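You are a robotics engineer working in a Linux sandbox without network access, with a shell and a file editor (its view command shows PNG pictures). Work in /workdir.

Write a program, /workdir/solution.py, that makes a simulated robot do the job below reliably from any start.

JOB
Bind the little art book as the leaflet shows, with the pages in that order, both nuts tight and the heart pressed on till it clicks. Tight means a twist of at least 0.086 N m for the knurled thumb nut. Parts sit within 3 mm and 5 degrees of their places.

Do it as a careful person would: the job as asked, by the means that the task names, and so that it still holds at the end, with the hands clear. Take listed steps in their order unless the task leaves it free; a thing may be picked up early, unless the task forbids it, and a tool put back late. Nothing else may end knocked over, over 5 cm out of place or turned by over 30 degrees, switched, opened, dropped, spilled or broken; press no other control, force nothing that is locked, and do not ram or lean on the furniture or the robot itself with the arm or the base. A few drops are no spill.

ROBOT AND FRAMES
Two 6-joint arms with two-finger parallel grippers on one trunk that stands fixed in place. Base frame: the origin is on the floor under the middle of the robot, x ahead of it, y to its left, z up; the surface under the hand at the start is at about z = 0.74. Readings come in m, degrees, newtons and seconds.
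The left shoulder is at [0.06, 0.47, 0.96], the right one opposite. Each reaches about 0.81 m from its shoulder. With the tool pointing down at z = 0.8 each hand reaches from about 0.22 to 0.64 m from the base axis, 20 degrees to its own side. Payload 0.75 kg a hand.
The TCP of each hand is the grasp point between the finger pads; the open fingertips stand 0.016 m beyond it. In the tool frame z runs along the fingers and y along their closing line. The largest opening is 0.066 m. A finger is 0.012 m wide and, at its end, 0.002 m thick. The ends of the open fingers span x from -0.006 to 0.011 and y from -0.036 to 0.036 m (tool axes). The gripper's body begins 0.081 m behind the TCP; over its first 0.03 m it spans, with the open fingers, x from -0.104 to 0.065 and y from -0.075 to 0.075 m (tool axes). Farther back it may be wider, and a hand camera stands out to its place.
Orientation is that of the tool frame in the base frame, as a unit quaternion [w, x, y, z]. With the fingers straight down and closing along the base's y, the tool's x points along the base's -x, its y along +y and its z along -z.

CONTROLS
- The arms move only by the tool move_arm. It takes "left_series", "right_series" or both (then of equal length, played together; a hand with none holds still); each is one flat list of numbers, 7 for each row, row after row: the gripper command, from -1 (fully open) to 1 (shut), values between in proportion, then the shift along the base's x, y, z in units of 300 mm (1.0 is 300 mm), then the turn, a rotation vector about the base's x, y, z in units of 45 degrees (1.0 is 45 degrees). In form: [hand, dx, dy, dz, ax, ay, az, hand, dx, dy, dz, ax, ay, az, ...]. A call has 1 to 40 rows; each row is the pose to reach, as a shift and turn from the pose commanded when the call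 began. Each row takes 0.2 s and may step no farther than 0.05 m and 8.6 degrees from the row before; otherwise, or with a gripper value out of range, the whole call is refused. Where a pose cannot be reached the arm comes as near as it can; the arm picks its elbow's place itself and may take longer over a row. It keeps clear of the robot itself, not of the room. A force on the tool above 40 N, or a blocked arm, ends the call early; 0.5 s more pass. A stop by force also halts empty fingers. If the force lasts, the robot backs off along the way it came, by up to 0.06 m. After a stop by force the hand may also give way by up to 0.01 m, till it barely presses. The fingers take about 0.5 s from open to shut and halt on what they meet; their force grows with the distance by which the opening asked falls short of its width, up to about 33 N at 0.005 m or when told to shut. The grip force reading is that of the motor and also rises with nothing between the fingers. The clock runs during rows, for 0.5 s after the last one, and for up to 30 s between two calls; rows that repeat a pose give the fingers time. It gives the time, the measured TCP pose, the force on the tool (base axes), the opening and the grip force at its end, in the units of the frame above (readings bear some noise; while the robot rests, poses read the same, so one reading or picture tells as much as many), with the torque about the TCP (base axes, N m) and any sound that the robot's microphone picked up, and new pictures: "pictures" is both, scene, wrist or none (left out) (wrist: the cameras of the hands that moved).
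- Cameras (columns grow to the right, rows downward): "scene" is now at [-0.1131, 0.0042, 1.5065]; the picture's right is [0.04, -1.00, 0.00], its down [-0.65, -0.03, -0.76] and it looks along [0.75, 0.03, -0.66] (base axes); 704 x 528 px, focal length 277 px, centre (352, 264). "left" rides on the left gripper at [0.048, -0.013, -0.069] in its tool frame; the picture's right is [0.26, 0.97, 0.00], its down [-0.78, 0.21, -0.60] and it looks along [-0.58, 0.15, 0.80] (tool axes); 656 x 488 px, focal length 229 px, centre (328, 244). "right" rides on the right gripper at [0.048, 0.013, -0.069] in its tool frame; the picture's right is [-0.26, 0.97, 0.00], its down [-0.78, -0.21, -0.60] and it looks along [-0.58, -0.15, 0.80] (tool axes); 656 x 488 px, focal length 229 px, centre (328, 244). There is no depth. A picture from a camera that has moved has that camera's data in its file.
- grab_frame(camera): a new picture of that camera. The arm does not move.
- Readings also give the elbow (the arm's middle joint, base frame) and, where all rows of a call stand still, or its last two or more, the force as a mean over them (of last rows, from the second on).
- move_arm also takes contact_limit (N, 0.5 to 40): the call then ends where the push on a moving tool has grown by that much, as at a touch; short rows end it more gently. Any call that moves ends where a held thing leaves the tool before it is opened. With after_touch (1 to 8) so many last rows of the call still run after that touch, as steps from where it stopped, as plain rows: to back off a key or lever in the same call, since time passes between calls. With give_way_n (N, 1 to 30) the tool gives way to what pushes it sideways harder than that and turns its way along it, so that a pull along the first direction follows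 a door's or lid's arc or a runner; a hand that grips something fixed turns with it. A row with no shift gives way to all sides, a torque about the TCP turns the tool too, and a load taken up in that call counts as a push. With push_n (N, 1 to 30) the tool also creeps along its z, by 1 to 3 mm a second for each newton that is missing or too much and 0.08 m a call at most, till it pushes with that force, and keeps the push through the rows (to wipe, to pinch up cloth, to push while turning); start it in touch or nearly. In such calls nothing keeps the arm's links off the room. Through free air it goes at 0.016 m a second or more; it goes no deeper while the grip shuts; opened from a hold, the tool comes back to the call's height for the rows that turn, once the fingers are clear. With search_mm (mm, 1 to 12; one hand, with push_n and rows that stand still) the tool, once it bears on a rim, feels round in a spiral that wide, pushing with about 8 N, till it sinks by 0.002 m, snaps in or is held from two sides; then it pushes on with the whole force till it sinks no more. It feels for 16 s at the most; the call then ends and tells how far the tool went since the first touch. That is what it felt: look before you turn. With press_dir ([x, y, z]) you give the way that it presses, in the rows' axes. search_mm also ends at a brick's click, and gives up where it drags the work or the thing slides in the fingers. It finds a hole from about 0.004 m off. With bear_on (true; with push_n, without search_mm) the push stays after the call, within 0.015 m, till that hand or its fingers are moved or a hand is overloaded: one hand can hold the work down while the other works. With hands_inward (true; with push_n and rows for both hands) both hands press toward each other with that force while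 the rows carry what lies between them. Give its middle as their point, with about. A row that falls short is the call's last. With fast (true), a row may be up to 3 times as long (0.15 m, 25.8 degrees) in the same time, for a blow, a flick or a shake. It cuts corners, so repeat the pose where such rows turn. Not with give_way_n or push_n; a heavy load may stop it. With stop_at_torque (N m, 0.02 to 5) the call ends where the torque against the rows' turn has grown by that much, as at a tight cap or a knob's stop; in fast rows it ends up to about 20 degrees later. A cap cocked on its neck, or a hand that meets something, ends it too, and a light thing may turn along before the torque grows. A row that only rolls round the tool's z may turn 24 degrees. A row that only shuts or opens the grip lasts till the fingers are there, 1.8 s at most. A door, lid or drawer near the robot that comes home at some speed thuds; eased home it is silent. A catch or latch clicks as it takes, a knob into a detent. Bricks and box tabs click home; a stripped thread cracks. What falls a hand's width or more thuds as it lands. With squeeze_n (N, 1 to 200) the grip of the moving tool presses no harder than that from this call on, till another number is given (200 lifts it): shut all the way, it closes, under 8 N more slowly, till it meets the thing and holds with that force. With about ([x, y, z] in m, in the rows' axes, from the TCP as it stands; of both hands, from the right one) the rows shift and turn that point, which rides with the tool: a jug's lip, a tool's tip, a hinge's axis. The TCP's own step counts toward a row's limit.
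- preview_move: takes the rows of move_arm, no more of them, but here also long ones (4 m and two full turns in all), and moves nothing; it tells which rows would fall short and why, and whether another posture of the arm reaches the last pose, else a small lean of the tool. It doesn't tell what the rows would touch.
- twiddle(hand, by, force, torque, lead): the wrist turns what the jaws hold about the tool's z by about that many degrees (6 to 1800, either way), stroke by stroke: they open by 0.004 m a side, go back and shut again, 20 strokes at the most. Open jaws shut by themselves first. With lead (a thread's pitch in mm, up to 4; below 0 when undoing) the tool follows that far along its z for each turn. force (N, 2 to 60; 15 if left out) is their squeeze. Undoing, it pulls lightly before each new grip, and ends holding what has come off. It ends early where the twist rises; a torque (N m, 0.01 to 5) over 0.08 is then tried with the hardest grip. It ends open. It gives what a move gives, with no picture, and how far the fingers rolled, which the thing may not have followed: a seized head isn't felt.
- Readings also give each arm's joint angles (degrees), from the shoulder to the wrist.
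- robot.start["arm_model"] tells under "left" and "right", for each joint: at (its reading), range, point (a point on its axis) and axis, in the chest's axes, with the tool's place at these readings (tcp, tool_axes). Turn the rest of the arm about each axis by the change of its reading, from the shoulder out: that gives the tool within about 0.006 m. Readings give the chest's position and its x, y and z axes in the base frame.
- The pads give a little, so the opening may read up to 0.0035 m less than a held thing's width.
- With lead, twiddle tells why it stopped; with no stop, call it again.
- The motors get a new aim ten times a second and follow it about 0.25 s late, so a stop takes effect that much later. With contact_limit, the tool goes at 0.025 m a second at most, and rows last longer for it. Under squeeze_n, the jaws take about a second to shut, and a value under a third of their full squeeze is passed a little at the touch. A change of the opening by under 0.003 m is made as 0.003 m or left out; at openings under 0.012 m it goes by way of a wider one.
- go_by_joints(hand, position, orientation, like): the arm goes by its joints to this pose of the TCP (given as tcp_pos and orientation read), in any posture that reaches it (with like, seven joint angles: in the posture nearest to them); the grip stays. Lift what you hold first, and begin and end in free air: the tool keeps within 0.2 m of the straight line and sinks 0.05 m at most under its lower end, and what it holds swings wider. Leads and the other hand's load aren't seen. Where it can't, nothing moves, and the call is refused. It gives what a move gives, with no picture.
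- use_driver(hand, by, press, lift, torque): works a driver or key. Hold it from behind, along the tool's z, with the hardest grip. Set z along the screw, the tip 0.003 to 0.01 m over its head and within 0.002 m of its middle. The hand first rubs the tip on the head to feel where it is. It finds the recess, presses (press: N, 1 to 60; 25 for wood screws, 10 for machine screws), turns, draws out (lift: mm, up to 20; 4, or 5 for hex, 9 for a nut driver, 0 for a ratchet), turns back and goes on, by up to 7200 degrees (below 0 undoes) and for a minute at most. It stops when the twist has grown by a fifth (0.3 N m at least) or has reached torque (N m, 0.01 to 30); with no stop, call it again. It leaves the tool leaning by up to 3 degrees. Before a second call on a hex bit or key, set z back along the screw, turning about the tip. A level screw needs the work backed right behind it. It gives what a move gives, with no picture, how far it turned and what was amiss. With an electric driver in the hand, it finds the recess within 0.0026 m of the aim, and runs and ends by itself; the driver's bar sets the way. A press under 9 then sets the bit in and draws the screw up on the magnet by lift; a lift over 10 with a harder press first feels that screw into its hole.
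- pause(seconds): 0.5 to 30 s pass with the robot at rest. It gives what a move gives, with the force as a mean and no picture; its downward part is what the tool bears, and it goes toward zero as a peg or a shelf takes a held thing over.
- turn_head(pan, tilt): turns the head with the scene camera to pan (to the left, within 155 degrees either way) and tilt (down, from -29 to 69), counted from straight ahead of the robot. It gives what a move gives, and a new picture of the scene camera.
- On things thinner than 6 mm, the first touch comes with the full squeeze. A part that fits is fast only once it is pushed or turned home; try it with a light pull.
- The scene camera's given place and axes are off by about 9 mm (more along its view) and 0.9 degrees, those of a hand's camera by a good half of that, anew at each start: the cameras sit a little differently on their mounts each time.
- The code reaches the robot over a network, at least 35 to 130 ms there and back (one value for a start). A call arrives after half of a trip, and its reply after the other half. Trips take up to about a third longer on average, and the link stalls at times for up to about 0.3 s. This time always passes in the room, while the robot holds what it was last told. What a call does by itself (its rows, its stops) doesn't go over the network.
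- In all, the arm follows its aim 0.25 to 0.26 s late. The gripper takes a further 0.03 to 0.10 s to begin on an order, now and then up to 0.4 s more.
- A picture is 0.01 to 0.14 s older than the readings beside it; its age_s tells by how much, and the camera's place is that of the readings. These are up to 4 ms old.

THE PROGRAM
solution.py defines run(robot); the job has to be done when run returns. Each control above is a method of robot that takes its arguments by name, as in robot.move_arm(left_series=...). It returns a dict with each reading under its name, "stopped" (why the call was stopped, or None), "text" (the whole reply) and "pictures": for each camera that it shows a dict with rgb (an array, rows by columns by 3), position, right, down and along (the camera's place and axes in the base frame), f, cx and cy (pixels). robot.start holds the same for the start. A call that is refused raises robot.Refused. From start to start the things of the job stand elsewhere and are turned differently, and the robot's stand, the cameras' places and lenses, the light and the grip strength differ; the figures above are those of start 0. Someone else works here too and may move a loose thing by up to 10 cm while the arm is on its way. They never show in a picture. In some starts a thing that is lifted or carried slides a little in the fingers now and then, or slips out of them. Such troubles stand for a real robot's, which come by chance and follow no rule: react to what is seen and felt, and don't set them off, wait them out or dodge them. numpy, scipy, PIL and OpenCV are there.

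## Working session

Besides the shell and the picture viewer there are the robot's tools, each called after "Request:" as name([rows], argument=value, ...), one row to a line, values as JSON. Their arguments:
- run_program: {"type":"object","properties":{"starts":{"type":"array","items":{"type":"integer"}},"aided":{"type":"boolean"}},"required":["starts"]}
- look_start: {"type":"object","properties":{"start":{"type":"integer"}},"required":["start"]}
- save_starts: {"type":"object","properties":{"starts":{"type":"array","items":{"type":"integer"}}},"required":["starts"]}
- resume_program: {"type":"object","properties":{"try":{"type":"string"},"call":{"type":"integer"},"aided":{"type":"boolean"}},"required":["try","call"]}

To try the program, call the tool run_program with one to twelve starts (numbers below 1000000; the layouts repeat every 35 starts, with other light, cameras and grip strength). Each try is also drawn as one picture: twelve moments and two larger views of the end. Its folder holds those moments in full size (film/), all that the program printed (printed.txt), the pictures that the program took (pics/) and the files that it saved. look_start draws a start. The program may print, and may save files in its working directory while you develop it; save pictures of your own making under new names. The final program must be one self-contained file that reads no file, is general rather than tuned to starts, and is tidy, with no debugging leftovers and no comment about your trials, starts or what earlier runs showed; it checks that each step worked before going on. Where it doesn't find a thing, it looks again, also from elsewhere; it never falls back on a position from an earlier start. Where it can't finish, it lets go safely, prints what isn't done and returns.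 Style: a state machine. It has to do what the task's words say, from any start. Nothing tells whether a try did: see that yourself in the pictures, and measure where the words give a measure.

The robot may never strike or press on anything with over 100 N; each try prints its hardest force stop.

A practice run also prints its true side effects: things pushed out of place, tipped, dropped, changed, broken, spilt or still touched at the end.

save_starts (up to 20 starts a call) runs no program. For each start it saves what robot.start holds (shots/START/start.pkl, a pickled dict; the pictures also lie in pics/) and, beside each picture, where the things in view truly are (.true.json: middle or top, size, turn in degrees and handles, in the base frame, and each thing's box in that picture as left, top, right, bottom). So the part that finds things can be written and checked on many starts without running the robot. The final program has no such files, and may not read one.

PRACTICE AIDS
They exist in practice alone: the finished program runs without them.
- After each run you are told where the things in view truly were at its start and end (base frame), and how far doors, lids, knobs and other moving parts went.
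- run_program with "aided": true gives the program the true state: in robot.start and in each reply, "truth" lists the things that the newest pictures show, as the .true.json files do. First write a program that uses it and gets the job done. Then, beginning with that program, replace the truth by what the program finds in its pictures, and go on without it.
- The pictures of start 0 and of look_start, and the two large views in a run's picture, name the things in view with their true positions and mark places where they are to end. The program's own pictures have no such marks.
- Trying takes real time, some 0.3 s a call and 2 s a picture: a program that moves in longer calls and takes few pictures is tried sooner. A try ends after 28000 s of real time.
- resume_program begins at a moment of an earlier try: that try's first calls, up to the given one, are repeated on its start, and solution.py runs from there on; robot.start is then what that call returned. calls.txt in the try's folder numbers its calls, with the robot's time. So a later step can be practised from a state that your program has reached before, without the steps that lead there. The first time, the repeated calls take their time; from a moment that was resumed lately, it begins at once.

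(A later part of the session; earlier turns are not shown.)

```bash
cd /workdir; cat src/e_work.py; cat dev/z8.py; cat dev/drive.py
```

```text
# ---------------------------------------------------------------------------------------------
# The table, and getting about there
# ---------------------------------------------------------------------------------------------

WORK_AREA = MAT.size - np.array([38, 26]) * MM
# Hand poses for the first pictures: yaw, lean and the camera's height over the table.
SURVEY_LOOKS = ((90, -25, 0.15), (60, -10, 0.2), (0, -15, 0.16), (-50, 15, 0.2), (-90, 20, 0.17), (0, 15, 0.19),
                (100, 0, 0.17))


class Workshop:
    """What the robot knows of the table, and how it moves and looks about there."""

    def __init__(self, robot):
        self.robot, self.head = robot, Head()
        self.arms = [Arm(robot, side) for side in ("left", "right")]
        self.pages = [Part(colour + " page", PAGE, SHADES.get(colour, (colour,))) for colour in PAGE_ORDER]
        self.spacers = [Part("spacer", SPACER, ("white",)) for _ in self.pages]
        self.front = Part("front cover", FRONT_COVER, ("dark",))
        self.back = Part("back cover", BACK_COVER, ("dark",))
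        self.nuts = [Part("nut", NUT, ("brass", "umber", "yellow", "white")) for _ in POSTS]
        self.heart = Part("heart", HEART, ("crimson", "pink"))
        self.parts = [*self.pages, *self.spacers, self.back, self.front, *self.nuts, self.heart]
        self.seats = {self.back: np.eye(4)}
        self.arm = self.carried = self.held = self.site = self.mat = None
        self.furniture = Relief()
        self.furniture.add([[0, -1, 0], [STAND_FRONT, -1, 0], [STAND_FRONT, 1, 0], [0, 1, 0]], 0, STAND_TOP)

    # The book: its parts have their seats in the back cover's frame

    @property
    def loose(self):
        return [part for part in self.parts if part not in self.seats]

    @property
    def top(self):
        """The uppermost board of the book."""
        return [part for part in self.seats if part.shape not in (NUT, HEART)][-1]

    @property
    def stack_top(self):
        """The frame between the posts on top of the boards that are bound so far."""
        return self.back.pose @ shift(z=self.seats[self.top][2, 3])

    @property
    def tips(self):
        """The frame between the tips of the posts."""
        return self.back.pose @ shift(z=POST_HEIGHT)

    def place_book(self, pose):
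        """Note that the book stands under that frame between its posts."""
        self.site = level(*pose[:2, 3], MAT_TOP + BACK_COVER.thickness, yaw_of(pose))
        for part, seat in self.seats.items():
            part.pose = self.site @ seat

    def bind(self, part, seat):
        """Note that a part has become one with the book; seat is its pose on top of the stack."""
        self.seats[part] = shift(z=self.seats[self.top][2, 3]) @ seat
        part.pose, part.lost, part.on_posts = self.back.pose @ self.seats[part], False, part.shape in BOARDS

    def settle(self, part, pose):
        """Note where a part has been seen. Its tilt and height show less well than its place; on bare mat they are known."""
        part.pose, part.lost = pose, False
        if part in self.seats and part is not self.back:
            self.place_book(levelled(pose) @ inverse(self.seats[part]))
        elif self.mat is not None and self.on_bare_mat(part):
            middle = shift(*part.shape.middle[:2], -part.shape.thickness / 2)
            flat = levelled(pose @ middle) @ inverse(middle)
            part.pose = shift(z=max(0.0, MAT_TOP - part.lowest(flat))) @ flat

    def well_on_mat(self, point):
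        return (abs(apply(inverse(self.mat), point)[:2]) < WORK_AREA / 2 - 20 * MM).all()

    def on_bare_mat(self, part):
        points = apply(part.pose, part.underside())
        inside = (abs(apply(inverse(self.mat), points.mean(0))[:2]) < MAT.size / 2 - 4 * MM).all()
        free = self.furniture.clearance(points * [1, 1, 0] + [0, 0, MAT_TOP]) > -1 * MM
        return inside and free and points[:, 2].mean() < MAT_TOP + 3 * MM

    def piled(self, part):
        """Whether a loose part lies on a board."""
        return part not in self.seats and any(part.lies_on(other) for other in self.known(part)
                                              if other.shape not in (NUT, HEART))

    def covered(self, part):
        """Whether a loose part lies on this one."""
        return part.pose is not None and any(other.lies_on(part) for other in self.known(part) if other not in self.seats)

    def astray(self, part):
        """Whether a part lies as after a fall, with little room for the fingertips under its edges."""
        return self.piled(part) or part.shape in BOARDS and part.pose[2, 2] < np.cos(5 * DEG)

    # Room

    def relief(self, without=()):
        relief = Relief(self.furniture)
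        for part in self.parts:
            if part.pose is not None and part is not self.carried and part not in without:
                for corners in part.corners(), *(ORNAMENTS if part.shape is PAGE else ()):
                    relief.add(apply(part.pose, corners), 1.5 * MM)
                for tip in apply(self.tips, POSTS) if part is self.back else ():
                    relief.add([tip], 7 * MM)
        return relief

    def in_the_way(self, part, pose, site):
        """Whether a part at that pose would be under the book or too near it for the fingers."""
        local = apply(inverse(site) @ pose, part.underside()) - BACK_COVER.middle
        return part is not self.back and bool((abs(local[:, :2]) < BACK_COVER.size / 2 + 16 * MM).all(1).any())

    def room(self, arm, tool, relief):
        """The gap under the hand and its load at a pose; negative also where the arm cannot go."""
        opening = max(arm.opening, FULL_OPENING * (1 - arm.grip) / 2)
        if arm.spare(tool) < -4 * MM or not keeps_off_stand(arm, tool, opening):
            return -1.0
        points = hand_points(opening)
        if self.carried:
            points = np.concatenate([points, apply(self.held, self.carried.underside())])
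        return relief.clearance(apply(tool, points))

    def take(self, arm):
        """Make an arm the working one; the other gets out of its way."""
        if self.arm not in (None, arm):
            self.park()
        self.arm = arm
        if not arm.aim_known:
            arm.take_aim()
        return arm

    def travel(self, goal, margin=18 * MM):
        """Go up, across and down to a pose, no higher than the way needs."""
        arm, relief, here = self.arm, self.relief(), self.arm.tool
        first, last = (min(margin, self.room(arm, pose, relief) - 3 * MM) for pose in (here, goal))
        if last < -10 * MM:
            raise Setback("there is no room for the hand")
        for rise, inward in sorted(itertools.product(np.arange(0, 0.3, 0.01), (0, 0.05, 0.1)), key=sum):
            height = min(here[2, 3], goal[2, 3]) + rise
            up, over = (arm.drawn_in(shift(-inward, 0, max(0, height - pose[2, 3])) @ pose) for pose in (here, goal))
            legs = (up, over, margin, 30), (here, up, first, 8), (over, goal, last, 8)
            if all(self.room(arm, pose, relief) > least
                   for start, end, least, count in legs for pose in arm.line(start, end, np.linspace(0, 1, count))):
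                break
        else:
            raise Setback("there is no free way for the hand")
        route = [end for start, end in ((here, up), (up, over), (over, goal)) if abs(gap(start, end)).max() > 1e-4]
        arm.glide(*route, speed=0.15 if self.carried else 0.22)

    def park(self):
        self.travel(shift(0.3, 0.5 * self.arm.sign, 1.03) @ pointing(0))
        self.arm = None

    def best_arm(self, point):
        """The arm that stands upright over a point with most reach to spare."""
        return max(self.arms, key=lambda arm: arm.spare(shift(*point) @ pointing(0)) + 0.03 * (arm is self.arm))

    # Pictures

    def snap(self):
        return View(self.arm.photograph(), self.arm)

    def vantage(self, target, yaw, lean, height, relief):
        """A pose that has the target in the clear part of the picture, drawn in till it is free and
        in reach. Returns how far it had to be drawn in, and the pose."""
        arm, tool = self.arm, pointing(yaw, lean)
        sight = tool[:3, :3] @ [-0.25, 0, 1]
        tool[:3, 3] = target + sight / sight[2] * height - tool[:3, :3] @ arm.mount[:3, 3]
        start = shift(max(0, 0.27 - tool[0, 3])) @ tool
        way = np.array([0.32, 0.3 * arm.sign, tool[2, 3] + 0.08]) - start[:3, 3]
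        for share in np.linspace(0, 1, 30):
            pose = shift(*share * way) @ start
            if arm.spare(pose) > 3 * MM and self.room(arm, pose, relief) > 20 * MM:
                return distance(pose, tool), pose
        return np.inf, None

    def look_at(self, target, yaw, lean, height, leeway=25 * MM):
        """A list with one picture of the target, or an empty one if there is no pose for it. Where
        the hand cannot stand as asked, within some leeway, it looks outward from its shoulder."""
        relief, bearing = self.relief(), np.arctan2(*(target - self.arm.shoulder)[1::-1])
        options = []
        for stance in (yaw, lean), (bearing, 0.0), (bearing, 15 * DEG), (bearing, 30 * DEG):
            options.append(self.vantage(target, *stance, height, relief))
            if options[-1][0] < leeway:
                break
        _, pose = min(options, key=lambda option: option[0])
        if pose is None:
            return []
        self.travel(pose)
        return [self.snap()]

    def close_views(self, target, tool):
        """Two pictures of a point, taken with the open hand turned about as in that pose."""
        yaw, lean = np.arctan2(-tool[0, 1], tool[1, 1]), np.clip(-np.arcsin(tool[2, 0]), -45 * DEG, 10 * DEG)
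        self.arm.set_opening(FULL_OPENING)
        return [view for side, height in ((1, 0.15), (-1, 0.135))
                for view in self.look_at(target + side * 25 * MM * tool[:3, 1], yaw, lean, height)]

    def look_round(self, centre, inner, outer, attempt):
        """Pictures of that part of the table that lies between two distances from a point; a second
        attempt takes them from nearer by and from other sides."""
        offsets = [offset for offset in [np.zeros(3), *lattice(range(-490, 500, 140), range(-770, 780, 140), [0])]
                   if inner <= np.linalg.norm(offset) < outer]
        targets = [np.r_[(centre + offset)[:2], MAT_TOP if offset.any() else min(centre[2], MAT_TOP + 60 * MM)]
                   for offset in offsets]
        targets = [target for target in targets if (abs(apply(inverse(self.mat), target)[:2]) < WORK_AREA / 2 + 0.1).all()]
        views = []
        for arm in sorted(self.arms, key=lambda arm: arm is not self.arm):
            own = [target for target in targets if (target[1] > 0) == (arm.sign > 0)]
            for target, yaw in zip(own, itertools.cycle((-40, 50, 100) if attempt else (70, 0, 35))):
                self.take(arm).set_opening(FULL_OPENING)
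                views += self.look_at(target, arm.sign * yaw * DEG, -10 * DEG, 0.16 if attempt else 0.19, leeway=0.05)
        return views

    # Finding things

    def known(self, part):
        """The other parts whose places are known and do not depend on this one's."""
        return [other for other in self.parts if not (other is part or other.lost or other is self.carried)
                and not (part in self.seats and other in self.seats)]

    def occupied(self, part, pose):
        """Whether at that pose the part would run through, or lie under, another one."""
        points = apply(pose, part.underside() * [1, 1, 0.3])
        for other in self.known(part):
            local = apply(inverse(other.pose), points) - other.shape.middle
            if np.mean((abs(local[:, :2]) < other.shape.size / 2).all(1) & (local[:, 2] < 1 * MM)) > 0.15:
                return True
        return False

    def afloat(self, part, pose):
        """Whether at that pose the part would rest on nothing."""
        return self.relief(without=[part]).clearance(apply(pose, part.underside())) > 6 * MM

    def search(self, parts, views, low, high, z=MAT_TOP + 10 * MM, piled=False):
        """Look for lost parts with their tops at about a height, in pictures of a patch of the table:
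        on its free parts, or also piled on things of another colour."""
        plan = Plan(views, low, high, z, 2 * MM)
        rows, columns = np.moveaxis(self.furniture.cells(plan.grid), -1, 0)
        for kind in dict.fromkeys((part.shape, part.colours) for part in parts):
            wanted = [part for part in parts if (part.shape, part.colours) == kind]
            taken = (self.furniture.heights[rows, columns] > 0.77) | (plan.grid[..., 0] < 0.19)
            for other in self.known(wanted[0]):
                if not piled or other.colours == wanted[0].colours:
                    taken |= plan.within(other.shape, other.pose, 1 * MM)
            for measure in (presence, likeness) if kind[1] in GREYS else (likeness,):
                for score, guess in plan.spot(wanted[0], len(wanted) + 6, taken, measure) if wanted else ():
                    pose = examine(views, wanted[0], guess) if wanted and score > 0.2 else None
                    if pose is None or self.occupied(wanted[0], pose):
                        continue
                    if not ((piled or pose[2, 2] < np.cos(20 * DEG)) and self.afloat(wanted[0], pose)):
                        self.settle(wanted.pop(0), pose)

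    def review(self, first, views, centre, radius):
        """Check all that should lie near a point, and search there for what is lost; one part goes
        first. What has had another part fall on it cannot be seen well, and is taken to be where it was."""
        parts = sorted([self.top, *self.loose], key=lambda part: part is not first)
        for part in parts:
            if not part.lost and np.linalg.norm((part.middle - centre)[:2]) < radius:
                pose = examine(views, part, part.pose)
                part.lost = pose is None
                if pose is not None:
                    self.settle(part, pose)
        patch = np.maximum(centre[:2] - radius - 0.08, (0.15, -0.6)), np.minimum(centre[:2] + radius + 0.08, (0.9, 0.8))
        stack = 0.0 if self.back.pose is None else self.seats[self.top][2, 3]
        for rise, piled in (0, False), (0, True), (stack, True), (stack + 10 * MM, True):
            lost = [part for part in parts if part.lost]
            if lost:
                self.search(lost, views, *patch, MAT_TOP + 8 * MM + rise, piled)
        for part in parts:
            if part.lost and (part is not first or part is self.top):
                part.lost = not self.covered(part)

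    def survey(self):
        """Find the pages, calibrate both arms on them, and find everything else."""
        for arm in self.arms:
            self.take(arm)
        self.park()
        scene = View(self.robot.turn_head(pan=8, tilt=50)["pictures"]["scene"], self.head)
        self.head.grey = mat_grey([scene])
        plan = Plan([scene], (0.2, -0.45), (0.8, 0.75), RAIL_TOP + PAGE.thickness, 3 * MM)
        for page in self.pages:
            self.settle(page, plan.spot(page, 1, ~plan.known, likeness)[0][1])
        low, high = np.min([page.middle for page in self.pages], 0), np.max([page.middle for page in self.pages], 0)
        views = self.first_pictures(low, high)
        calibrate([scene] + views, self.pages, (60, 60, 40, 30, 20, 12, 6))
        for page in self.pages:
            page.pose = right_way_round(views, page, page.pose)
        self.enter_leaflet(scene)
        patch = low[:2] - (0.12, 0.3), high[:2] + (0.17, 0.15)
        self.search(self.spacers, views, *patch)
        boards = [part for part in self.pages + self.spacers if not part.lost]
        for part in boards:
            part.pose = level(*part.pose[:2, 3], RAIL_TOP + part.shape.thickness, yaw_of(part.pose))
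        calibrate([scene] + views, boards, (4, 3, 2, 2))
        self.enter_mat(boards, views)
        self.search([self.back], views + [scene], *patch, MAT_TOP + BACK_COVER.thickness)
        self.search([self.front, *self.nuts, self.heart], views + [scene], *patch)

    def first_pictures(self, low, high):
        """Pictures of the pages and their surroundings from many sides, taken from a safe height."""
        bare, self.furniture = self.furniture, Relief(self.furniture)
        for x, z in (0, 0.81), (high[0] + 0.07, 1.05):
            self.furniture.add([[x, -1, 0], [1, -1, 0], [1, 1, 0], [x, 1, 0]], 0, z)
        views = []
        try:
            for arm in self.arms:
                nearest = sorted(self.pages, key=lambda page: np.linalg.norm(page.middle - arm.shoulder))
                targets = [page.middle for page in nearest[:4 if arm.sign > 0 else 3]]
                looks = list(zip(SURVEY_LOOKS + SURVEY_LOOKS[::-1], itertools.cycle(targets)))
                y = low[1] + (0.175 if arm.sign > 0 else -0.1)
                looks += [((yaw, -15, 0.17), np.array([x, y, low[2]]))
                          for yaw, x in ((90, low[0]), (30, low[0] + 0.05), (90, high[0] - 0.03), (20, high[0] - 0.03))]
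                self.take(arm)
                own = [view for (yaw, lean, height), target in looks
                       for view in self.look_at(target, arm.sign * yaw * DEG, lean * DEG, height, leeway=0.3)]
                arm.grey = mat_grey(own)
                views += own
        finally:
            self.furniture = bare
        return views

    def enter_leaflet(self, scene):
        """The leaflet is the white thing that leans back behind the mat."""
        far, middle = max(page.middle[0] for page in self.pages), np.mean([page.middle[1] for page in self.pages])
        plan = Plan([scene], (far + 0.06, middle - 0.6), (far + 0.4, middle + 0.4), TABLE_TOP + 2 * MM, 3 * MM)
        darkest, brightest = plan.colours.min(-1), plan.colours.max(-1)
        white = cv2.morphologyEx(((darkest > 1.35) & (brightest < 1.3 * darkest)).astype(np.uint8),
                                 cv2.MORPH_CLOSE, np.ones((5, 5)))
        count, labels, stats, _ = cv2.connectedComponentsWithStats(white)
        for label in range(1, count):
            if stats[label, cv2.CC_STAT_AREA] > 1000:
                for step in range(8):
                    self.furniture.add(plan.grid[labels == label] + [0.02 * step, 0, 0], 6 * MM, 0.78 + 0.036 * step)

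    def enter_mat(self, boards, views):
        """The mat reaches a little farther than the boards on it, and these lie across pairs of rails."""
        yaw = np.angle(np.mean([np.exp(2j * (yaw_of(part.pose) + np.pi / 2)) for part in boards])) / 2 - np.pi / 2
        corners = apply(turn("z", -yaw), np.concatenate([apply(part.pose, part.corners()) for part in boards]))
        guess = turn("z", yaw) @ shift(*(corners.min(0) + corners.max(0))[:2] / 2, MAT_TOP)
        mat = Part("mat", MAT, ("mat",))
        self.mat, _, _ = fit(views, mat, guess, np.array([10 * MM, 10 * MM, 1e-5, 1e-5, 1e-5, 0.01]), (20, 14, 8, 4, 2))
        self.furniture.add(apply(self.mat, mat.corners()), 1.5 * MM, MAT_TOP)
        xs = np.sort(apply(inverse(self.mat), [part.middle for part in boards])[:, 0])
        self.tracks = [group.mean() for group in np.split(xs, np.flatnonzero(np.diff(xs) > 50 * MM) + 1)]
        for x, side in itertools.product(self.tracks, (-1, 1)):
            ends = [[x + side * 24 * MM, end * WORK_AREA[1] / 2, RAIL_TOP - MAT_TOP] for end in (-1, 1)]
            self.furniture.add(apply(self.mat, ends), 4.5 * MM)
from v1 import *
from drive import loads
C=pickle.load(open('/workdir/runs/064_start210/ck.pkl','rb')); j,_=loads(C[-3][2],None)
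for p in j.parts: print(p.name,p.lost,p.middle*1000,round(yaw_of(p.pose)/DEG),len(Planner(j,p).starts))
print(j.mat[:3,3],j.tracks)
for a in j.arms: print(a.flaws[:6]/DEG,a.flaws[6:9]*1000,a.limits/DEG)
C=pickle.load(open('/workdir/runs/064_start33/ck.pkl','rb')); j,_=loads(C[1][2],None)
for p in j.parts: print(p.name,p.lost,p.middle*1000,round(yaw_of(p.pose)/DEG),len(Planner(j,p).starts))
for a in j.arms: print(a.flaws[:6]/DEG,a.flaws[6:9]*1000)
print(j.mat[:3,3],j.tracks)
for y in np.arange(-0.12,0.18,0.02):
    print(round(y,2),[(round(reach_over(j,s)*1000),int(j.well_on_mat(apply(s,BACK_COVER.middle))),int(is_clear(j,s,j.relief(without=[j.back,*j.nuts,j.heart])))) for x in (0.35,0.36,0.37,0.38,0.39) for s in [level(x,y,0.752,yaw_of(j.mat))@shift(*-BACK_COVER.middle)]])
"""dev only: runs the state machine with checkpoints, so that resume_program can go on from one."""
import sys; sys.path.insert(0,'/workdir/dev')
import book, pickle, traceback, os, io, time
from book import *
from harness import Recorder, Player
SH={k:getattr(book,k) for k in('PAGE','SPACER','FRONT_COVER','BACK_COVER','NUT','HEART')}
class Pk(pickle.Pickler):
    def persistent_id(s,o):
        if isinstance(o,(Recorder,Player)): return 'robot'
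        if isinstance(o,Shape): return [k for k,v in SH.items() if v is o][0]
        if isinstance(o,Relief): return ('relief',__import__('zlib').compress(o.heights.tobytes(),1))
        if isinstance(o,State): return ('state',o.name)
def loads(b,robot):
    class U(pickle.Unpickler):
        def persistent_load(s,k):
            if k=='robot': return robot
            if k[0]=='state': return State[k[1]]
            if k[0]=='relief':
                r=Relief(); r.heights=np.frombuffer(__import__('zlib').decompress(k[1]),np.float32).reshape(r.heights.shape).copy(); return r
            return SH[k]
    return U(io.BytesIO(b)).load()
def dumps(o):
    f=io.BytesIO(); Pk(f).dump(o); return f.getvalue()
def checkpoint(run,call,robot=None,state=None):
    return loads([b for n,s,b in pickle.load(open(f'/workdir/runs/{run}/ck.pkl','rb')) if n==call and state in(None,s)][-1],robot)
def drive(robot,resume=None,stop=lambda job,state:False,after=None,before=None):
    robot=Recorder(robot); base=0; cks=[]; t0=time.time()
    if resume:
        base=resume[1]; job,state=checkpoint(*resume[:2],robot,*resume[2:])
        for k,v in Binder(robot).__dict__.items(): job.__dict__.setdefault(k,v)
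    else: job,state=Binder(robot),State.SURVEY
    try:
        if before: state=before(job,state) or state
        while state is not State.DONE and not stop(job,state):
            state=job.step(state)
            n=base+len(robot.log)-1; cks.append((n,state.name,dumps((job,state)))); log('@',n,state.name,int(time.time()-t0))
        if after: after(job)
    except Exception:
        log(traceback.format_exc()); print(traceback.format_exc()[-300:])
    finally:
        open('base','w').write(str(base)); robot.save(); pickle.dump(cks,open('ck.pkl','wb'))
```

```bash
cd /workdir; cat src/g_job.py
```

```text
# ---------------------------------------------------------------------------------------------
# The job
# ---------------------------------------------------------------------------------------------

class State(Enum):
    SURVEY = auto()
    PLAN = auto()
    LOOK = auto()
    SEARCH = auto()
    LOCATE = auto()
    DRAG = auto()
    SLIDE = auto()
    PICK = auto()
    SET_DOWN = auto()
    THREAD = auto()
    SEAT = auto()
    SCREW = auto()
    TIGHTEN = auto()
    PRESS = auto()
    CHECK = auto()
    RECOVER = auto()
    FINISH = auto()
    DONE = auto()


PATIENCE = 90  # steps without a part being added to the book
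# How far a held part may slide (mm) and swivel (degrees), along and about the tool's axes.
PLAY = {PAGE: (3, 0.25, 3, 0.6, 3, 0.6), NUT: (1.5, 0.25, 0.5, 0.05, 0.05, 0.05), HEART: (2, 0.25, 1, 0.6, 1.2, 3.5)}
# Where a nut is tried on its post (mm, along the tool's x and y); the first is surely beside the hole.
PROBES = (1, 5), (1, 0), (3.2, 0), (-1.2, 0), (0, 2), (2, -2), (2, 2), (0, -2)
# A nut runs free for about six turns and is seated after seven; it takes more where the thread catches late.
FREE_RUN, MOST_TURNS = 2260 * DEG, 3600 * DEG
TIGHT = 0.14  # N m: the twist that is asked for, with a margin for the fingertips' friction on the cover
PROOFS = 3  # tests that a nut has to withstand, and one more for each in which it gives


class Binder(Workshop):
    """The states of the job; each does one step, checks it, and names the next state."""

    def __init__(self, robot):
        super().__init__(robot)
        self.part = self.move = self.failed = self.reason = self.trouble = self.doubted = None
        self.steps = self.setbacks = self.helps = self.record = 0
        self.slack = []  # the nuts that are on, but not known to be tight
        self.proofs = {}  # for those that resist, how many tests they have withstood
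        self.twists = {nut: [] for nut in self.nuts}
        self.turned = dict.fromkeys(self.nuts, 0.0)
        self.complaints, self.clues = [], []

    def step(self, state):
        """Run one state. Whatever goes wrong in it leads to RECOVER, and too long without progress to FINISH."""
        self.steps += 1
        if len(self.seats) > self.record:
            self.record, self.steps = len(self.seats), 0
        if self.steps > PATIENCE and not self.carried or self.steps > PATIENCE + 10:
            self.complaints.append(f"The work does not get on ({self.reason or 'no step has failed'}).")
            state = State.FINISH
        try:
            return getattr(self, "do_" + state.name.lower())()
        except Exception as setback:
            log("SETBACK", state.name, repr(setback), "" if isinstance(setback, Setback) else __import__("traceback").format_exc())  #DEV
            print(f"Setback in {state.name}: {setback}.")
            self.setbacks, self.reason = self.setbacks + 1, str(setback)
            self.failed = self.failed if state is State.RECOVER else state
            return State.RECOVER

    # Finding and planning

    def do_survey(self):
        self.survey()
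        log("lost", [part.name for part in self.parts if part.lost])  #DEV
        return State.PLAN if self.back.lost else State.LOCATE

    def next_parts(self):
        """The parts of which one has to be moved next, and the places that it may go to."""
        step = gap(self.back.pose, self.site)
        if np.linalg.norm(step[:3]) > 10 * MM or np.linalg.norm(step[3:]) > 10 * DEG:
            return [self.back], [self.site]
        order = [*itertools.chain(*(([page], self.spacers) for page in self.pages)), [self.front], self.nuts, self.nuts,
                 [self.heart]]
        parts = [part for part in order[len(self.seats) - 1] if part not in self.seats]
        shape, seat = parts[0].shape, self.stack_top @ shift(z=parts[0].shape.thickness)
        if shape is NUT:
            return parts, [seat @ shift(*self.free_post) @ turn("z", yaw * DEG) for yaw in range(0, 360, 15)]
        if shape is HEART:
            return parts, [self.stack_top @ HEART_SEAT]
        return parts, [seat @ level(0, 0, RELEASE_HEIGHT[shape], k * np.pi) for k in range(shape.symmetry)]

    @property
    def free_post(self):
        seats = [self.seats[nut][0, 3] for nut in self.nuts if nut in self.seats]
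        return POSTS[1] if seats and seats[0] < 0 else POSTS[0]

    def do_plan(self):
        self.setbacks = self.helps = 0
        for part in self.parts:
            if part.pose is None or part is self.top and part.lost:
                return self.miss(part)
        if move := self.off_the_edge():
            return self.adopt(move)
        if self.slack:
            self.part = self.slack[0]
            return State.TIGHTEN
        if not self.loose:
            return State.FINISH
        if self.loose == [self.heart] and self.clicked:
            return State.CHECK
        if self.site is None:
            self.site = choose_site(self)
            log("site", apply(self.site, BACK_COVER.middle) * 1000)  #DEV
        for part in (*self.nuts, self.heart) if len(self.seats) < 3 and self.steps < PATIENCE / 2 else ():
            if (planner := Planner(self, part)).awkward() and (move := planner.aside([])):
                return self.adopt(move)
        parts, places = self.next_parts()
        for part in sorted(self.loose, key=lambda part: -part.pose[2, 3]):
            if part.lost:
                continue
            if part.shape in BOARDS and len(part.fumbles) % 2 and (move := Planner(self, part).by_sliding()):
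                return self.adopt(move)
            if self.piled(part):
                planner = Planner(self, part)
                if move := part in parts and planner.direct(places) or planner.aside([]) or planner.by_sliding():
                    return self.adopt(move)
        planners = [Planner(self, part) for part in parts if not part.lost]
        if not planners:
            return self.miss(parts[0])
        planners.sort(key=lambda planner: planner.starts[0][0] if planner.starts else np.inf)
        ways = Planner.direct, Planner.by_stop, Planner.by_drag, Planner.by_clearing, Planner.by_shifting
        for means, planner in itertools.product(ways, planners):
            if move := means(planner, places):
                return self.adopt(move)
        if self.doubted is not parts[0] or parts[0].fumbles:
            self.doubted, parts[0].fumbles = parts[0], ()
            return self.miss(parts[0])
        self.complaints.append(f"No hand can take the {parts[0].name} where it lies.")
        return State.FINISH

    def off_the_edge(self):
        """The book creeps as it is worked on. If it is about to tip over the mat's edge: the move that takes it back."""
        due = self.top is not self.back and not self.clicked and self.steps < PATIENCE / 2
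        if due and mat_margin(self, self.back.pose) < 16 * MM:
            return shift_book(self, lambda site: min(mat_margin(self, site), reach_over(self, site) - 20 * MM))
        return None

    def adopt(self, move):
        self.move, self.part = move, move.part
        log("PLAN", self.part.name, move.arm.side, move.way.name, self.part.middle * 1000, move.target[:3, 3] * 1000, move.cost)  #DEV
        return State.LOOK

    def miss(self, part, views=()):
        """Note that a part is not where some pictures should show it, so that it is searched for."""
        self.part, self.clues, part.lost = part, list(views), True
        self.trouble = self.mat[:3, 3] if part.pose is None else part.middle
        return State.SEARCH

    def do_look(self):
        part, expected = self.part, self.part.pose
        self.take(self.move.arm)
        views = self.close_views(part.middle, expected @ self.move.hold.tool)
        pose = examine(views, part, expected)
        if pose is None:
            return self.miss(part, views)
        self.settle(part, pose)
        step = gap(expected, part.pose)
        log("  seen", step[:3] * 1000, step[3:] / DEG)  #DEV
        was_face_down, part.face_down = part.face_down, part.shape is PAGE and shows_blank_side(views, pose)
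        if np.linalg.norm(step[:3]) > 5 * MM or np.linalg.norm(step[3:]) > 10 * DEG or part.face_down != was_face_down:
            return State.PLAN
        return {Way.DRAG: State.DRAG, Way.SLIDE: State.SLIDE}.get(self.move.way, State.PICK)

    def do_search(self):
        """Look round the place of some trouble, ever wider while the part in work is not found, and then
        all over again. The pictures that missed it serve only at first, since it may have been moving."""
        part, views = self.part, []
        for attempt, (inner, outer) in itertools.product(range(2), ((0.0, 0.12), (0.12, 0.25), (0.25, 0.9))):
            views = views * bool(inner) + self.look_round(self.trouble, inner, outer, attempt)
            self.review(part, views + self.clues, self.trouble, outer)
            self.clues = []
            log("  searched", outer, len(views), [part.name for part in self.parts if part.lost])  #DEV
            if part.lost:
                continue
            if self.over_post(part):
                self.mount(part)
                part.on_posts = True
            return State.SEAT if self.over_posts(part) else State.LOCATE
        self.complaints.append(f"The {part.name} cannot be found.")
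        return State.FINISH

    def over_posts(self, part):
        """Whether a loose board lies with its holes at the posts."""
        return part.shape in BOARDS and part not in self.seats and distance(part.pose, self.back.pose) < 8 * MM

    def over_post(self, part):
        """Whether a loose nut stands with its hole at the free post."""
        return (part.shape is NUT and part not in self.seats and self.top is self.front
                and distance(part.pose, self.back.pose @ shift(*self.free_post)) < 3 * MM)

    def book_views(self, point):
        tool = self.back.pose @ pointing((1 + self.arm.sign) * np.pi / 2, -20 * DEG)
        return self.close_views(point, tool)

    def do_locate(self):
        top = self.top
        if top.pose is None:
            return self.miss(top)
        self.take(self.best_arm(top.middle))
        views = self.book_views(top.middle)
        for guess in self.top_guesses():
            if (pose := examine(views, top, guess)) is not None:
                log("  located", gap(top.pose, pose)[:3] * 1000, gap(top.pose, pose)[3:] / DEG)  #DEV
                self.settle(top, pose)
                return State.PLAN
        return State.PLAN if self.covered(top) else self.miss(top, views)

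    # Moving parts

    def reach_round(self, tool, opening, depth):
        """Come down to a pose with the fingers open; the last stretch, of that depth, is straight."""
        arm = self.arm
        arm.set_opening(opening)
        self.travel(arm.drawn_in(shift(z=depth + 30 * MM) @ tool))
        if arm.home_in(shift(z=depth) @ tool, np.eye(4), 1.2 * MM, tries=4) > 2.5 * MM:
            raise Setback("the hand does not come to rest over the " + self.part.name)
        short = arm.sink(arm.tool[2, 3] - tool[2, 3])
        if distance(arm.tool, tool) > 2.5 * MM and short < 1.5 * MM:
            arm.creep(gap(arm.tool, tool)[:3] * [1, 1, 0])
        return short

    def take_hold(self):
        """Close the fingers on a part. On one that lies astray they keep bearing on what is under it."""
        part, arm, hold, astray = self.part, self.arm, self.move.hold, self.astray(self.part)
        part.fumbles += (hold,)
        short = self.reach_round(part.pose @ hold.tool, hold.opening, hold.depth + 2 * MM)
        log("  sunk", short * 1000, gap(arm.tool, part.pose @ hold.tool)[:3] * 1000)  #DEV
        if short > (hold.depth + 2.5 * MM if astray else min(hold.depth - 1.2 * MM, 3 * MM)):
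            raise Setback("the fingers do not get round the " + part.name)
        if hold.width:
            if not astray:
                arm.ease()
            arm.squeeze(15 if part.shape in BOARDS else 30)
            log("  gripped", arm.opening * 1000, arm.reply[arm.side + "_gripper_force"])  #DEV
            if not arm.grips(hold.width):
                raise Setback("the fingers have not closed on the " + part.name)

    def do_drag(self):
        part, arm, pinched = self.part, self.arm, self.move.hold.width > 0
        self.take_hold()
        way = gap(part.pose, self.move.target)[:3] * [1, 1, 0]
        end = shift(*way) @ arm.tool
        self.settle(part, shift(*way) @ part.pose)
        if pinched:
            arm.glide(end, speed=0.04)
            arm.release()
        else:
            arm.glide(shift(*way / np.linalg.norm(way) * RAKE_GAP) @ end, end, speed=0.04)
        part.fumbles = ()
        arm.rise(self.clear_height())
        return State.LOCATE if part in self.seats else State.PLAN

    def do_slide(self):
        arm, way = self.arm, gap(self.part.pose, self.move.target)[:3]
        self.take_hold()
        arm.play([shift(*share * way) @ arm.aim for share in np.linspace(0, 1, 12)], push_n=4)
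        self.part.fumbles = ()
        arm.take_aim()
        arm.rise(self.clear_height())
        return self.miss(self.part)

    def do_pick(self):
        part, arm, hold = self.part, self.arm, self.move.hold
        self.take_hold()
        held = inverse(arm.tool) @ part.pose
        self.carried, self.held = part, shift(y=(inverse(hold.tool) - held)[1, 3]) @ held
        self.setbacks, part.on_posts = 0, False
        arm.rise(30 * MM)
        log("  lifted", arm.opening * 1000)  #DEV
        if not arm.grips(hold.width):
            raise Setback("the " + part.name + " has stayed behind")
        part.fumbles = ()
        return self.delivery()

    def delivery(self):
        """The state that brings the carried part to its target."""
        if self.move.way is not Way.BIND or self.part is self.back:
            return State.SET_DOWN
        return {NUT: State.SCREW, HEART: State.PRESS}.get(self.part.shape, State.THREAD)

    def in_hand(self):
        """Measure how the carried part sits in the fingers. The pads centre it between them, so it
        can only slide and swivel in their plane. Returns the picture, with the part masked."""
        part, hold, view = self.carried, self.move.hold, self.snap()
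        tool = view.camera @ inverse(self.arm.camera_in_tool())
        play = np.multiply(PLAY.get(part.shape, PLAY[PAGE]), [MM] * 3 + [DEG] * 3)
        free = play > [0.3 * MM] * 3 + [1 * DEG] * 3
        held = nudge(gap(np.eye(4), self.held @ hold.tool) * free) @ inverse(hold.tool)
        pose, count, share = fit([view], part, tool @ held, play, (20, 12, 6, 3, 2), axes=inverse(held))
        log("  in hand", count, share, gap(np.eye(4), inverse(tool) @ pose @ hold.tool) / ([MM] * 3 + [DEG] * 3))  #DEV
        seen = count >= 8 and share > (0.36 if part.shape in BOARDS else 0.4)
        if not self.arm.grips(hold.width) or not seen and part.shape is not NUT:
            raise Setback("the " + part.name + " does not show in the hand")
< truncated lines 301-463 >
...sts(views, seat)
        if pose is None:
            self.helps, part.on_posts = self.helps + 1, False
            return self.miss(part, views) if self.helps < 3 else State.LOCATE
        if down(pose):
            self.place_book(pose @ inverse(over))
            self.bind(part, over)
            self.find_posts(views[-1])
            return State.PLAN
        part.pose, part.lost, part.on_posts = pose, False, True
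        self.helps += 1
        if self.helps > 2:
            return State.PLAN
        arm = self.touch(pose[:3, 3])
        for _ in range(2):
            arm.sink(arm.tool[2, 3] - seat[2, 3] - FINGERTIP[2] + 2 * MM)
            arm.wiggle(7 * DEG)
        arm.ease()
        arm.rise(self.clear_height())
        return State.SEAT

    def touch(self, point):
        """Bring the shut fingertips down on a point of the book. Returns the arm."""
        arm = self.take(self.best_arm(point))
        tool = turn("z", yaw_of(self.back.pose)) @ pointing((1 + arm.sign) * np.pi / 2)
        tool = shift(*point - tool[:3, :3] @ FINGERTIP) @ tool
        self.reach_round(tool, 0.0, 3 * MM)
        return arm

    # Nuts

    def cover_at_post(self):
        """Where the front cover shows round the free post, past the nut in the hand."""
        view = self.snap()
        view.hide(apply(inverse(view.camera) @ self.load, self.part.corners()), 3)
        pose, _, _ = fit([view], self.front, self.front.pose, ANYHOW, (16, 12, 6, 4, 2, 2))
        log("  cover", *fit([view], self.front, pose, ANYHOW / 100, (2,))[1:], (apply(pose, self.free_post) - apply(self.front.pose, self.free_post)) * 1000, gap(self.front.pose, pose)[3:] / DEG)  #DEV
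        return apply(pose, self.free_post)

    def feel_for_tip(self, goal):
        """Touch the post with the nut, here and there round a goal, till it sinks deeper than it
        did before, or till the book comes up with it because the thread has caught."""
        arm, axes, heights, covers = self.arm, goal @ inverse(self.held), [], []
        for x, y in PROBES:
            arm.home_in(shift(*axes[:2, :2] @ [x * MM, y * MM], 3 * MM) @ goal, self.held, 0.6 * MM, tries=3)
            self.lower(goal[2, 3] - 6 * MM, 1.5 * MM)
            drop = gap(self.load, goal)[2]
            log("  probe", x, y, axes[:3, :3].T @ gap(goal, self.load)[:3] * 1000, arm.preload * 1000, arm.force)  #DEV
            if drop > 4.2 * MM:
                raise Setback("the nut has missed the post")
            if not heights and drop < -2.8 * MM:
                self.held = shift(z=-drop) @ self.held
                raise Setback("the nut has slid in the fingers")
            if heights and drop > 1.2 * MM:
                return
            heights.append(self.load[2, 3])
            arm.rise(8 * MM)
            covers.append(self.cover_at_post())
            if covers[-1][2] > covers[0][2] + 2.5 * MM:
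                self.lower(heights[-1] - 3 * MM, 1.5 * MM)
                return
            drift = np.clip(covers[-1] - covers[-2:][0], -1.5 * MM, 1.5 * MM)
            goal = shift(*drift[:2], np.median(heights) - goal[2, 3]) @ goal
        raise Setback("the nut does not go over the post")

    def mount(self, nut):
        """Note that a nut is on the free post. Working on it may shake the other one loose."""
        self.slack, self.carried = [nut, *(other for other in self.nuts if other in self.seats)], None
        self.proofs, self.twists[nut] = {other: PROOFS - 1 for other in self.slack[1:]}, []
        self.bind(nut, shift(*self.free_post) @ shift(z=NUT.thickness + 4 * MM))

    def do_screw(self):
        """Set a nut on its post and give it its first turn."""
        part, arm, post = self.part, self.arm, self.free_post
        seat = shift(*post) @ shift(z=NUT.thickness)
        wound = arm.wound_back(self.tips @ seat @ inverse(self.held)) @ self.held
        over = seat @ turn("z", yaw_of(wound) - yaw_of(self.tips))
        self.beside_posts(self.tips @ over, post[None])
        self.feel_for_tip(self.aim_at_posts(self.in_hand(), post[None]) @ over)
        self.mount(part)
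        self.turned[part] = 0.0
        self.light_stroke()
        log("  started", gap(self.tips @ over, self.load)[:3] * 1000)  #DEV
        arm.release()
        arm.rise(30 * MM)
        return State.PLAN

    def find_nut(self):
        """Find the nut in work on its post. Returns the point of the cover under it, or None if it has come off."""
        part = self.part
        views = self.close_views(part.middle, self.arm.wound_back(part.pose @ holds(NUT)[0].tool))
        self.find_book(views)
        pose, count, share = fit(views, part, part.pose, np.array([0.7 * MM, 0.7 * MM, 2 * MM, 1e-4, 1e-4, 1e-4]), (6, 4, 2, 2))
        log("  nut", count, share, (inverse(self.front.pose) @ pose)[:3, 3] * 1000, round(self.turned[part] / DEG))  #DEV
        if count < 12 or share < 0.4 or distance(pose, part.pose) > 2.5 * MM or min(marks_seen(views, part, pose)) < 1:
            pose = part.pose if part.on_posts else None
        return None if pose is None else np.r_[pose[:2, 3], self.front.pose[2, 3]]

    def do_tighten(self):
        """One stroke of the wrist: light while the nut runs free, firm near its seat, a test once it resists."""
        part = self.part
        arm = self.take(self.best_arm(part.middle))
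        foot = self.find_nut()
        if foot is None:
            self.slack.remove(part)
            del self.seats[part]
            return self.miss(part)
        tool = arm.wound_back(shift(*foot) @ shift(z=FINGERTIP[2] + 1.5 * MM) @ pointing(0))
        self.dev_watch()  #DEV
        if part in self.proofs:
            # Closing along the spine, with the pads centred, the fingertips cannot catch on the cover's edge.
            roll = (yaw_of(tool) - yaw_of(self.back.pose) - 110 * DEG) % np.pi
            self.grip_nut(tool @ turn("z", roll) @ shift(-FINGERTIP[0]))
            self.test_stroke()
        elif self.turned[part] + 2 * ROLL_RANGE > FREE_RUN:
            self.grip_nut(tool)
            self.firm_stroke()
        else:
            self.grip_nut(shift(z=4 * MM) @ tool)
            self.light_stroke()
        arm.release(rolls=np.linspace(0.3, 1.5, 5) * DEG)
        arm.rise(30 * MM)
        self.dev_nut("released")  #DEV
        self.seats[part][2, 3] = self.seats[self.front][2, 3] + NUT.thickness + 4 * MM * max(0, 1 - self.turned[part] / FREE_RUN)
        if part in self.slack and self.turned[part] > MOST_TURNS:
            self.slack.remove(part)
            self.complaints.append("A nut is down, but has not been felt to be tight.")
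        self.steps -= 2
        return State.PLAN if self.slack else State.LOCATE

    def grip_nut(self, tool):
        hold, self.part.on_posts = holds(NUT)[0], False
        self.reach_round(tool, hold.opening, 4 * MM)
        self.arm.squeeze(200)
        if not self.arm.grips(hold.width):
            raise Setback("the nut is not between the fingers")
        self.part.on_posts = True
        self.dev_nut("gripped")  #DEV

    def light_stroke(self):
        """Turn the nut as far as the wrist goes, following it down its thread."""
        arm, before = self.arm, self.arm.roll_left
        arm.roll(before, 12 * DEG, push_n=6, stop_at_torque=0.08)
        self.turned[self.part] += before - arm.roll_left
        arm.take_aim()

    def twist_on(self, angle):
        """Turn the gripped nut a little further. Returns the twist that it takes."""
        arm = self.arm
        arm.roll(angle, 5 * DEG)
        self.turned[self.part] += angle
        self.dev_nut("twist", round(self.turned[self.part] / DEG), arm.twist, arm.force, arm.opening * 1000, arm.tool[:3, 3] * 1000)  #DEV
        return arm.twist

    def net_twist(self, twists):
        """By how much some twists exceed the friction that was felt while the nut ran."""
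        return np.mean(twists) - np.mean(sorted(self.twists[self.part])[:4])

    def firm_stroke(self):
        """Press the stack together with the fingertips and turn on, till the nut resists or the pads slip round it."""
        arm, twists = self.arm, self.twists[self.part]
        arm.bear_down(22, 1.5 * MM)
        opening, first = arm.opening, len(twists)
        while arm.roll_left > 15 * DEG:
            arm.bear_down(22)
            twists.append(self.twist_on(15 * DEG))
            if len(twists) > first + 1 and self.net_twist(twists[-2:]) > TIGHT or arm.opening < opening - 0.7 * MM:
                self.proofs[self.part] = 0
                return

    def test_stroke(self):
        """Turn on by small steps, too few for the fingertips' friction to build up, till the nut resists."""
        arm, part = self.arm, self.part
        arm.bear_down(26, 1.5 * MM)
        arm.bear_down(26)
        twists = [self.twist_on(3 * DEG) for _ in range(6)]
        while len(twists) < 10 and self.net_twist(twists[-4:]) <= TIGHT:
            twists.append(self.twist_on(3 * DEG))
        log("  test", np.mean(twists[1:4]), np.mean(twists[-4:]), np.mean(sorted(self.twists[part])[:4]))  #DEV
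        self.proofs[part] += 1 if self.net_twist(twists[-4:]) > TIGHT else -1
        if self.proofs[part] == PROOFS:
            print(f"Nut {self.nuts.index(part) + 1} holds against {self.net_twist(twists[-4:]):.2f} N m.")
            self.slack.remove(part)
        elif self.proofs[part] < 0:
            del self.proofs[part]

    def dev_watch(self):  #DEV
        if "truth" not in self.robot.start or self.turned[self.part] + 2 * ROLL_RANGE < FREE_RUN:  #DEV
            return  #DEV
        self.robot.turn_head(pan=150, tilt=0)  #DEV
        self.robot.grab_frame(camera=[a.side for a in self.arms if a is not self.arm][0])  #DEV
        for yaw, lean in (0, -10), (0, 10), (90, 0), (-90, 0), (40, 0), (-40, 0):  #DEV
            self.look_at(self.front.middle, yaw * DEG, lean * DEG, 0.11)  #DEV
            names = [x["name"] for x in self.robot.grab_frame(camera=self.arm.side)["truth"]]  #DEV
            if all(any(word in name for name in names) for word in ("nut", "back")):  #DEV
                return  #DEV

    def dev_nut(self, *tag):  #DEV
        t = self.arm.reply.get("truth", [])  #DEV
        back = [x for x in t if "back" in x["name"]] or [x for x in t if "front" in x["name"]]  #DEV
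        nuts = [(x["name"][-1], round((back[0]["yaw"] - x["yaw"]) % 360)) for x in t if back and "nut" in x["name"] and x["centre"][2] > 0.79]  #DEV
        log("  ", *tag, nuts, [x["name"][:1] + str(x["yaw"]) for x in back])  #DEV

    # The heart

    @property
    def clicked(self):
        return any(arm.clicked for arm in self.arms)

    def push_till_click(self, forces):
        """Push ever harder till the heart clicks, then take the hand off it."""
        arm = self.arm
        for force in forces:
            if not arm.clicked:
                arm.bear_down(force)
                log("  push", force, arm.force, arm.tool[:3, 3] * 1000)  #DEV
        arm.bear_down(0)
        arm.release()
        arm.rise(self.clear_height())

    def do_press(self):
        """Set the heart on its stud and push it home, as hard as the grip on it allows."""
        arm = self.arm
        self.travel(shift(z=35 * MM) @ self.front.pose @ HEART_SEAT @ inverse(self.held))
        self.find_book([self.in_hand()])
        seat, arm.clicked = self.front.pose @ HEART_SEAT, False
        arm.home_in(shift(z=STUD[2] + 2 * MM) @ seat, self.held, 0.6 * MM)
        self.heart.pose, self.carried = seat, None
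        arm.sink(self.load[2, 3] - seat[2, 3], 2 * MM)
        log("  heart", (inverse(seat) @ self.load)[:3, 3] * 1000, gap(seat, self.load)[3:] / DEG)  #DEV
        self.push_till_click((12, 18, 24))
        return State.CHECK

    def do_check(self):
        """See that the heart sits as it should. If it has not clicked, press on its top, or else take it off again."""
        part = self.part = self.heart
        self.take(self.arm or self.best_arm(self.front.middle))
        views = self.book_views(apply(self.front.pose, STUD))
        with contextlib.suppress(Setback):
            self.find_book(views)
        seat = self.front.pose @ HEART_SEAT
        pose, count, share = fit(views, part, seat, np.array([5 * MM, 5 * MM, 2 * MM, 0.02, 0.02, 0.2]), (12, 8, 4, 2, 2))
        log("  check", self.clicked, count, share, (inverse(seat) @ pose)[:3, 3] * 1000, gap(seat, pose)[3:] / DEG)  #DEV
        if count < 15 or share < 0.4:
            for arm in self.arms:
                arm.clicked = False
            return self.miss(part, views)
        part.pose, in_place = pose, distance(pose, seat) < 3 * MM
        if self.clicked:
            self.bind(part, HEART_SEAT)
            if not in_place or abs(gap(seat, pose)[5]) > 5 * DEG:
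                self.complaints.append("The heart sits askew.")
        elif in_place and not self.helps:
            self.helps += 1
            self.touch(apply(pose, HEART.middle))
            self.push_till_click((15, 22, 29, 36))
            return State.CHECK
        return State.PLAN

    # Trouble and the end

    def do_recover(self):
        """With the part still in hand: try again, then put it back, then lay it down on the spot; a
        nut is put back at once, for a new grip. With an empty hand: get clear and look at what has happened."""
        if self.failed is State.SURVEY:
            return State.SURVEY
        arm, part = self.take(self.arm or self.arms[0]), self.carried
        if self.setbacks == 1 or part is None:
            self.trouble = arm.tool[:3, 3]
        if part and arm.grips(self.move.hold.width):
            if self.setbacks <= 3:
                arm.rise(self.clear_height())
                if self.setbacks == 3 or self.failed is State.SCREW:
                    self.move = replace(self.move, target=part.pose, way=Way.SET_DOWN)
                return self.delivery()
            self.lower(TABLE_TOP + part.shape.thickness)
        if part:
            part.pose = level(*self.load[:2, 3], MAT_TOP + part.shape.thickness, yaw_of(self.load))
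            self.carried, part.lost, self.trouble = None, True, part.middle
        if arm.grip == 1:
            arm.release()
        arm.rise(self.clear_height())
        if self.part is None:
            return State.PLAN
        return State.SEAT if self.part.pose is not None and self.over_posts(self.part) else State.SEARCH

    def do_finish(self):
            if self.carried:
                self.lower(TABLE_TOP + self.carried.shape.thickness)
                self.let_go(self.load)
            if self.arm:
                self.take(self.arm)
                self.park()
        left = [part.name for part in self.loose] + ["tightening of a nut"] * bool(self.slack)
        print(*self.complaints, "Not done: " + ", ".join(left) + "." if left else "The book is bound.")
        return State.DONE


def run(robot):
    binder, state = Binder(robot), State.SURVEY
    while state is not State.DONE:
        state = binder.step(state)
```

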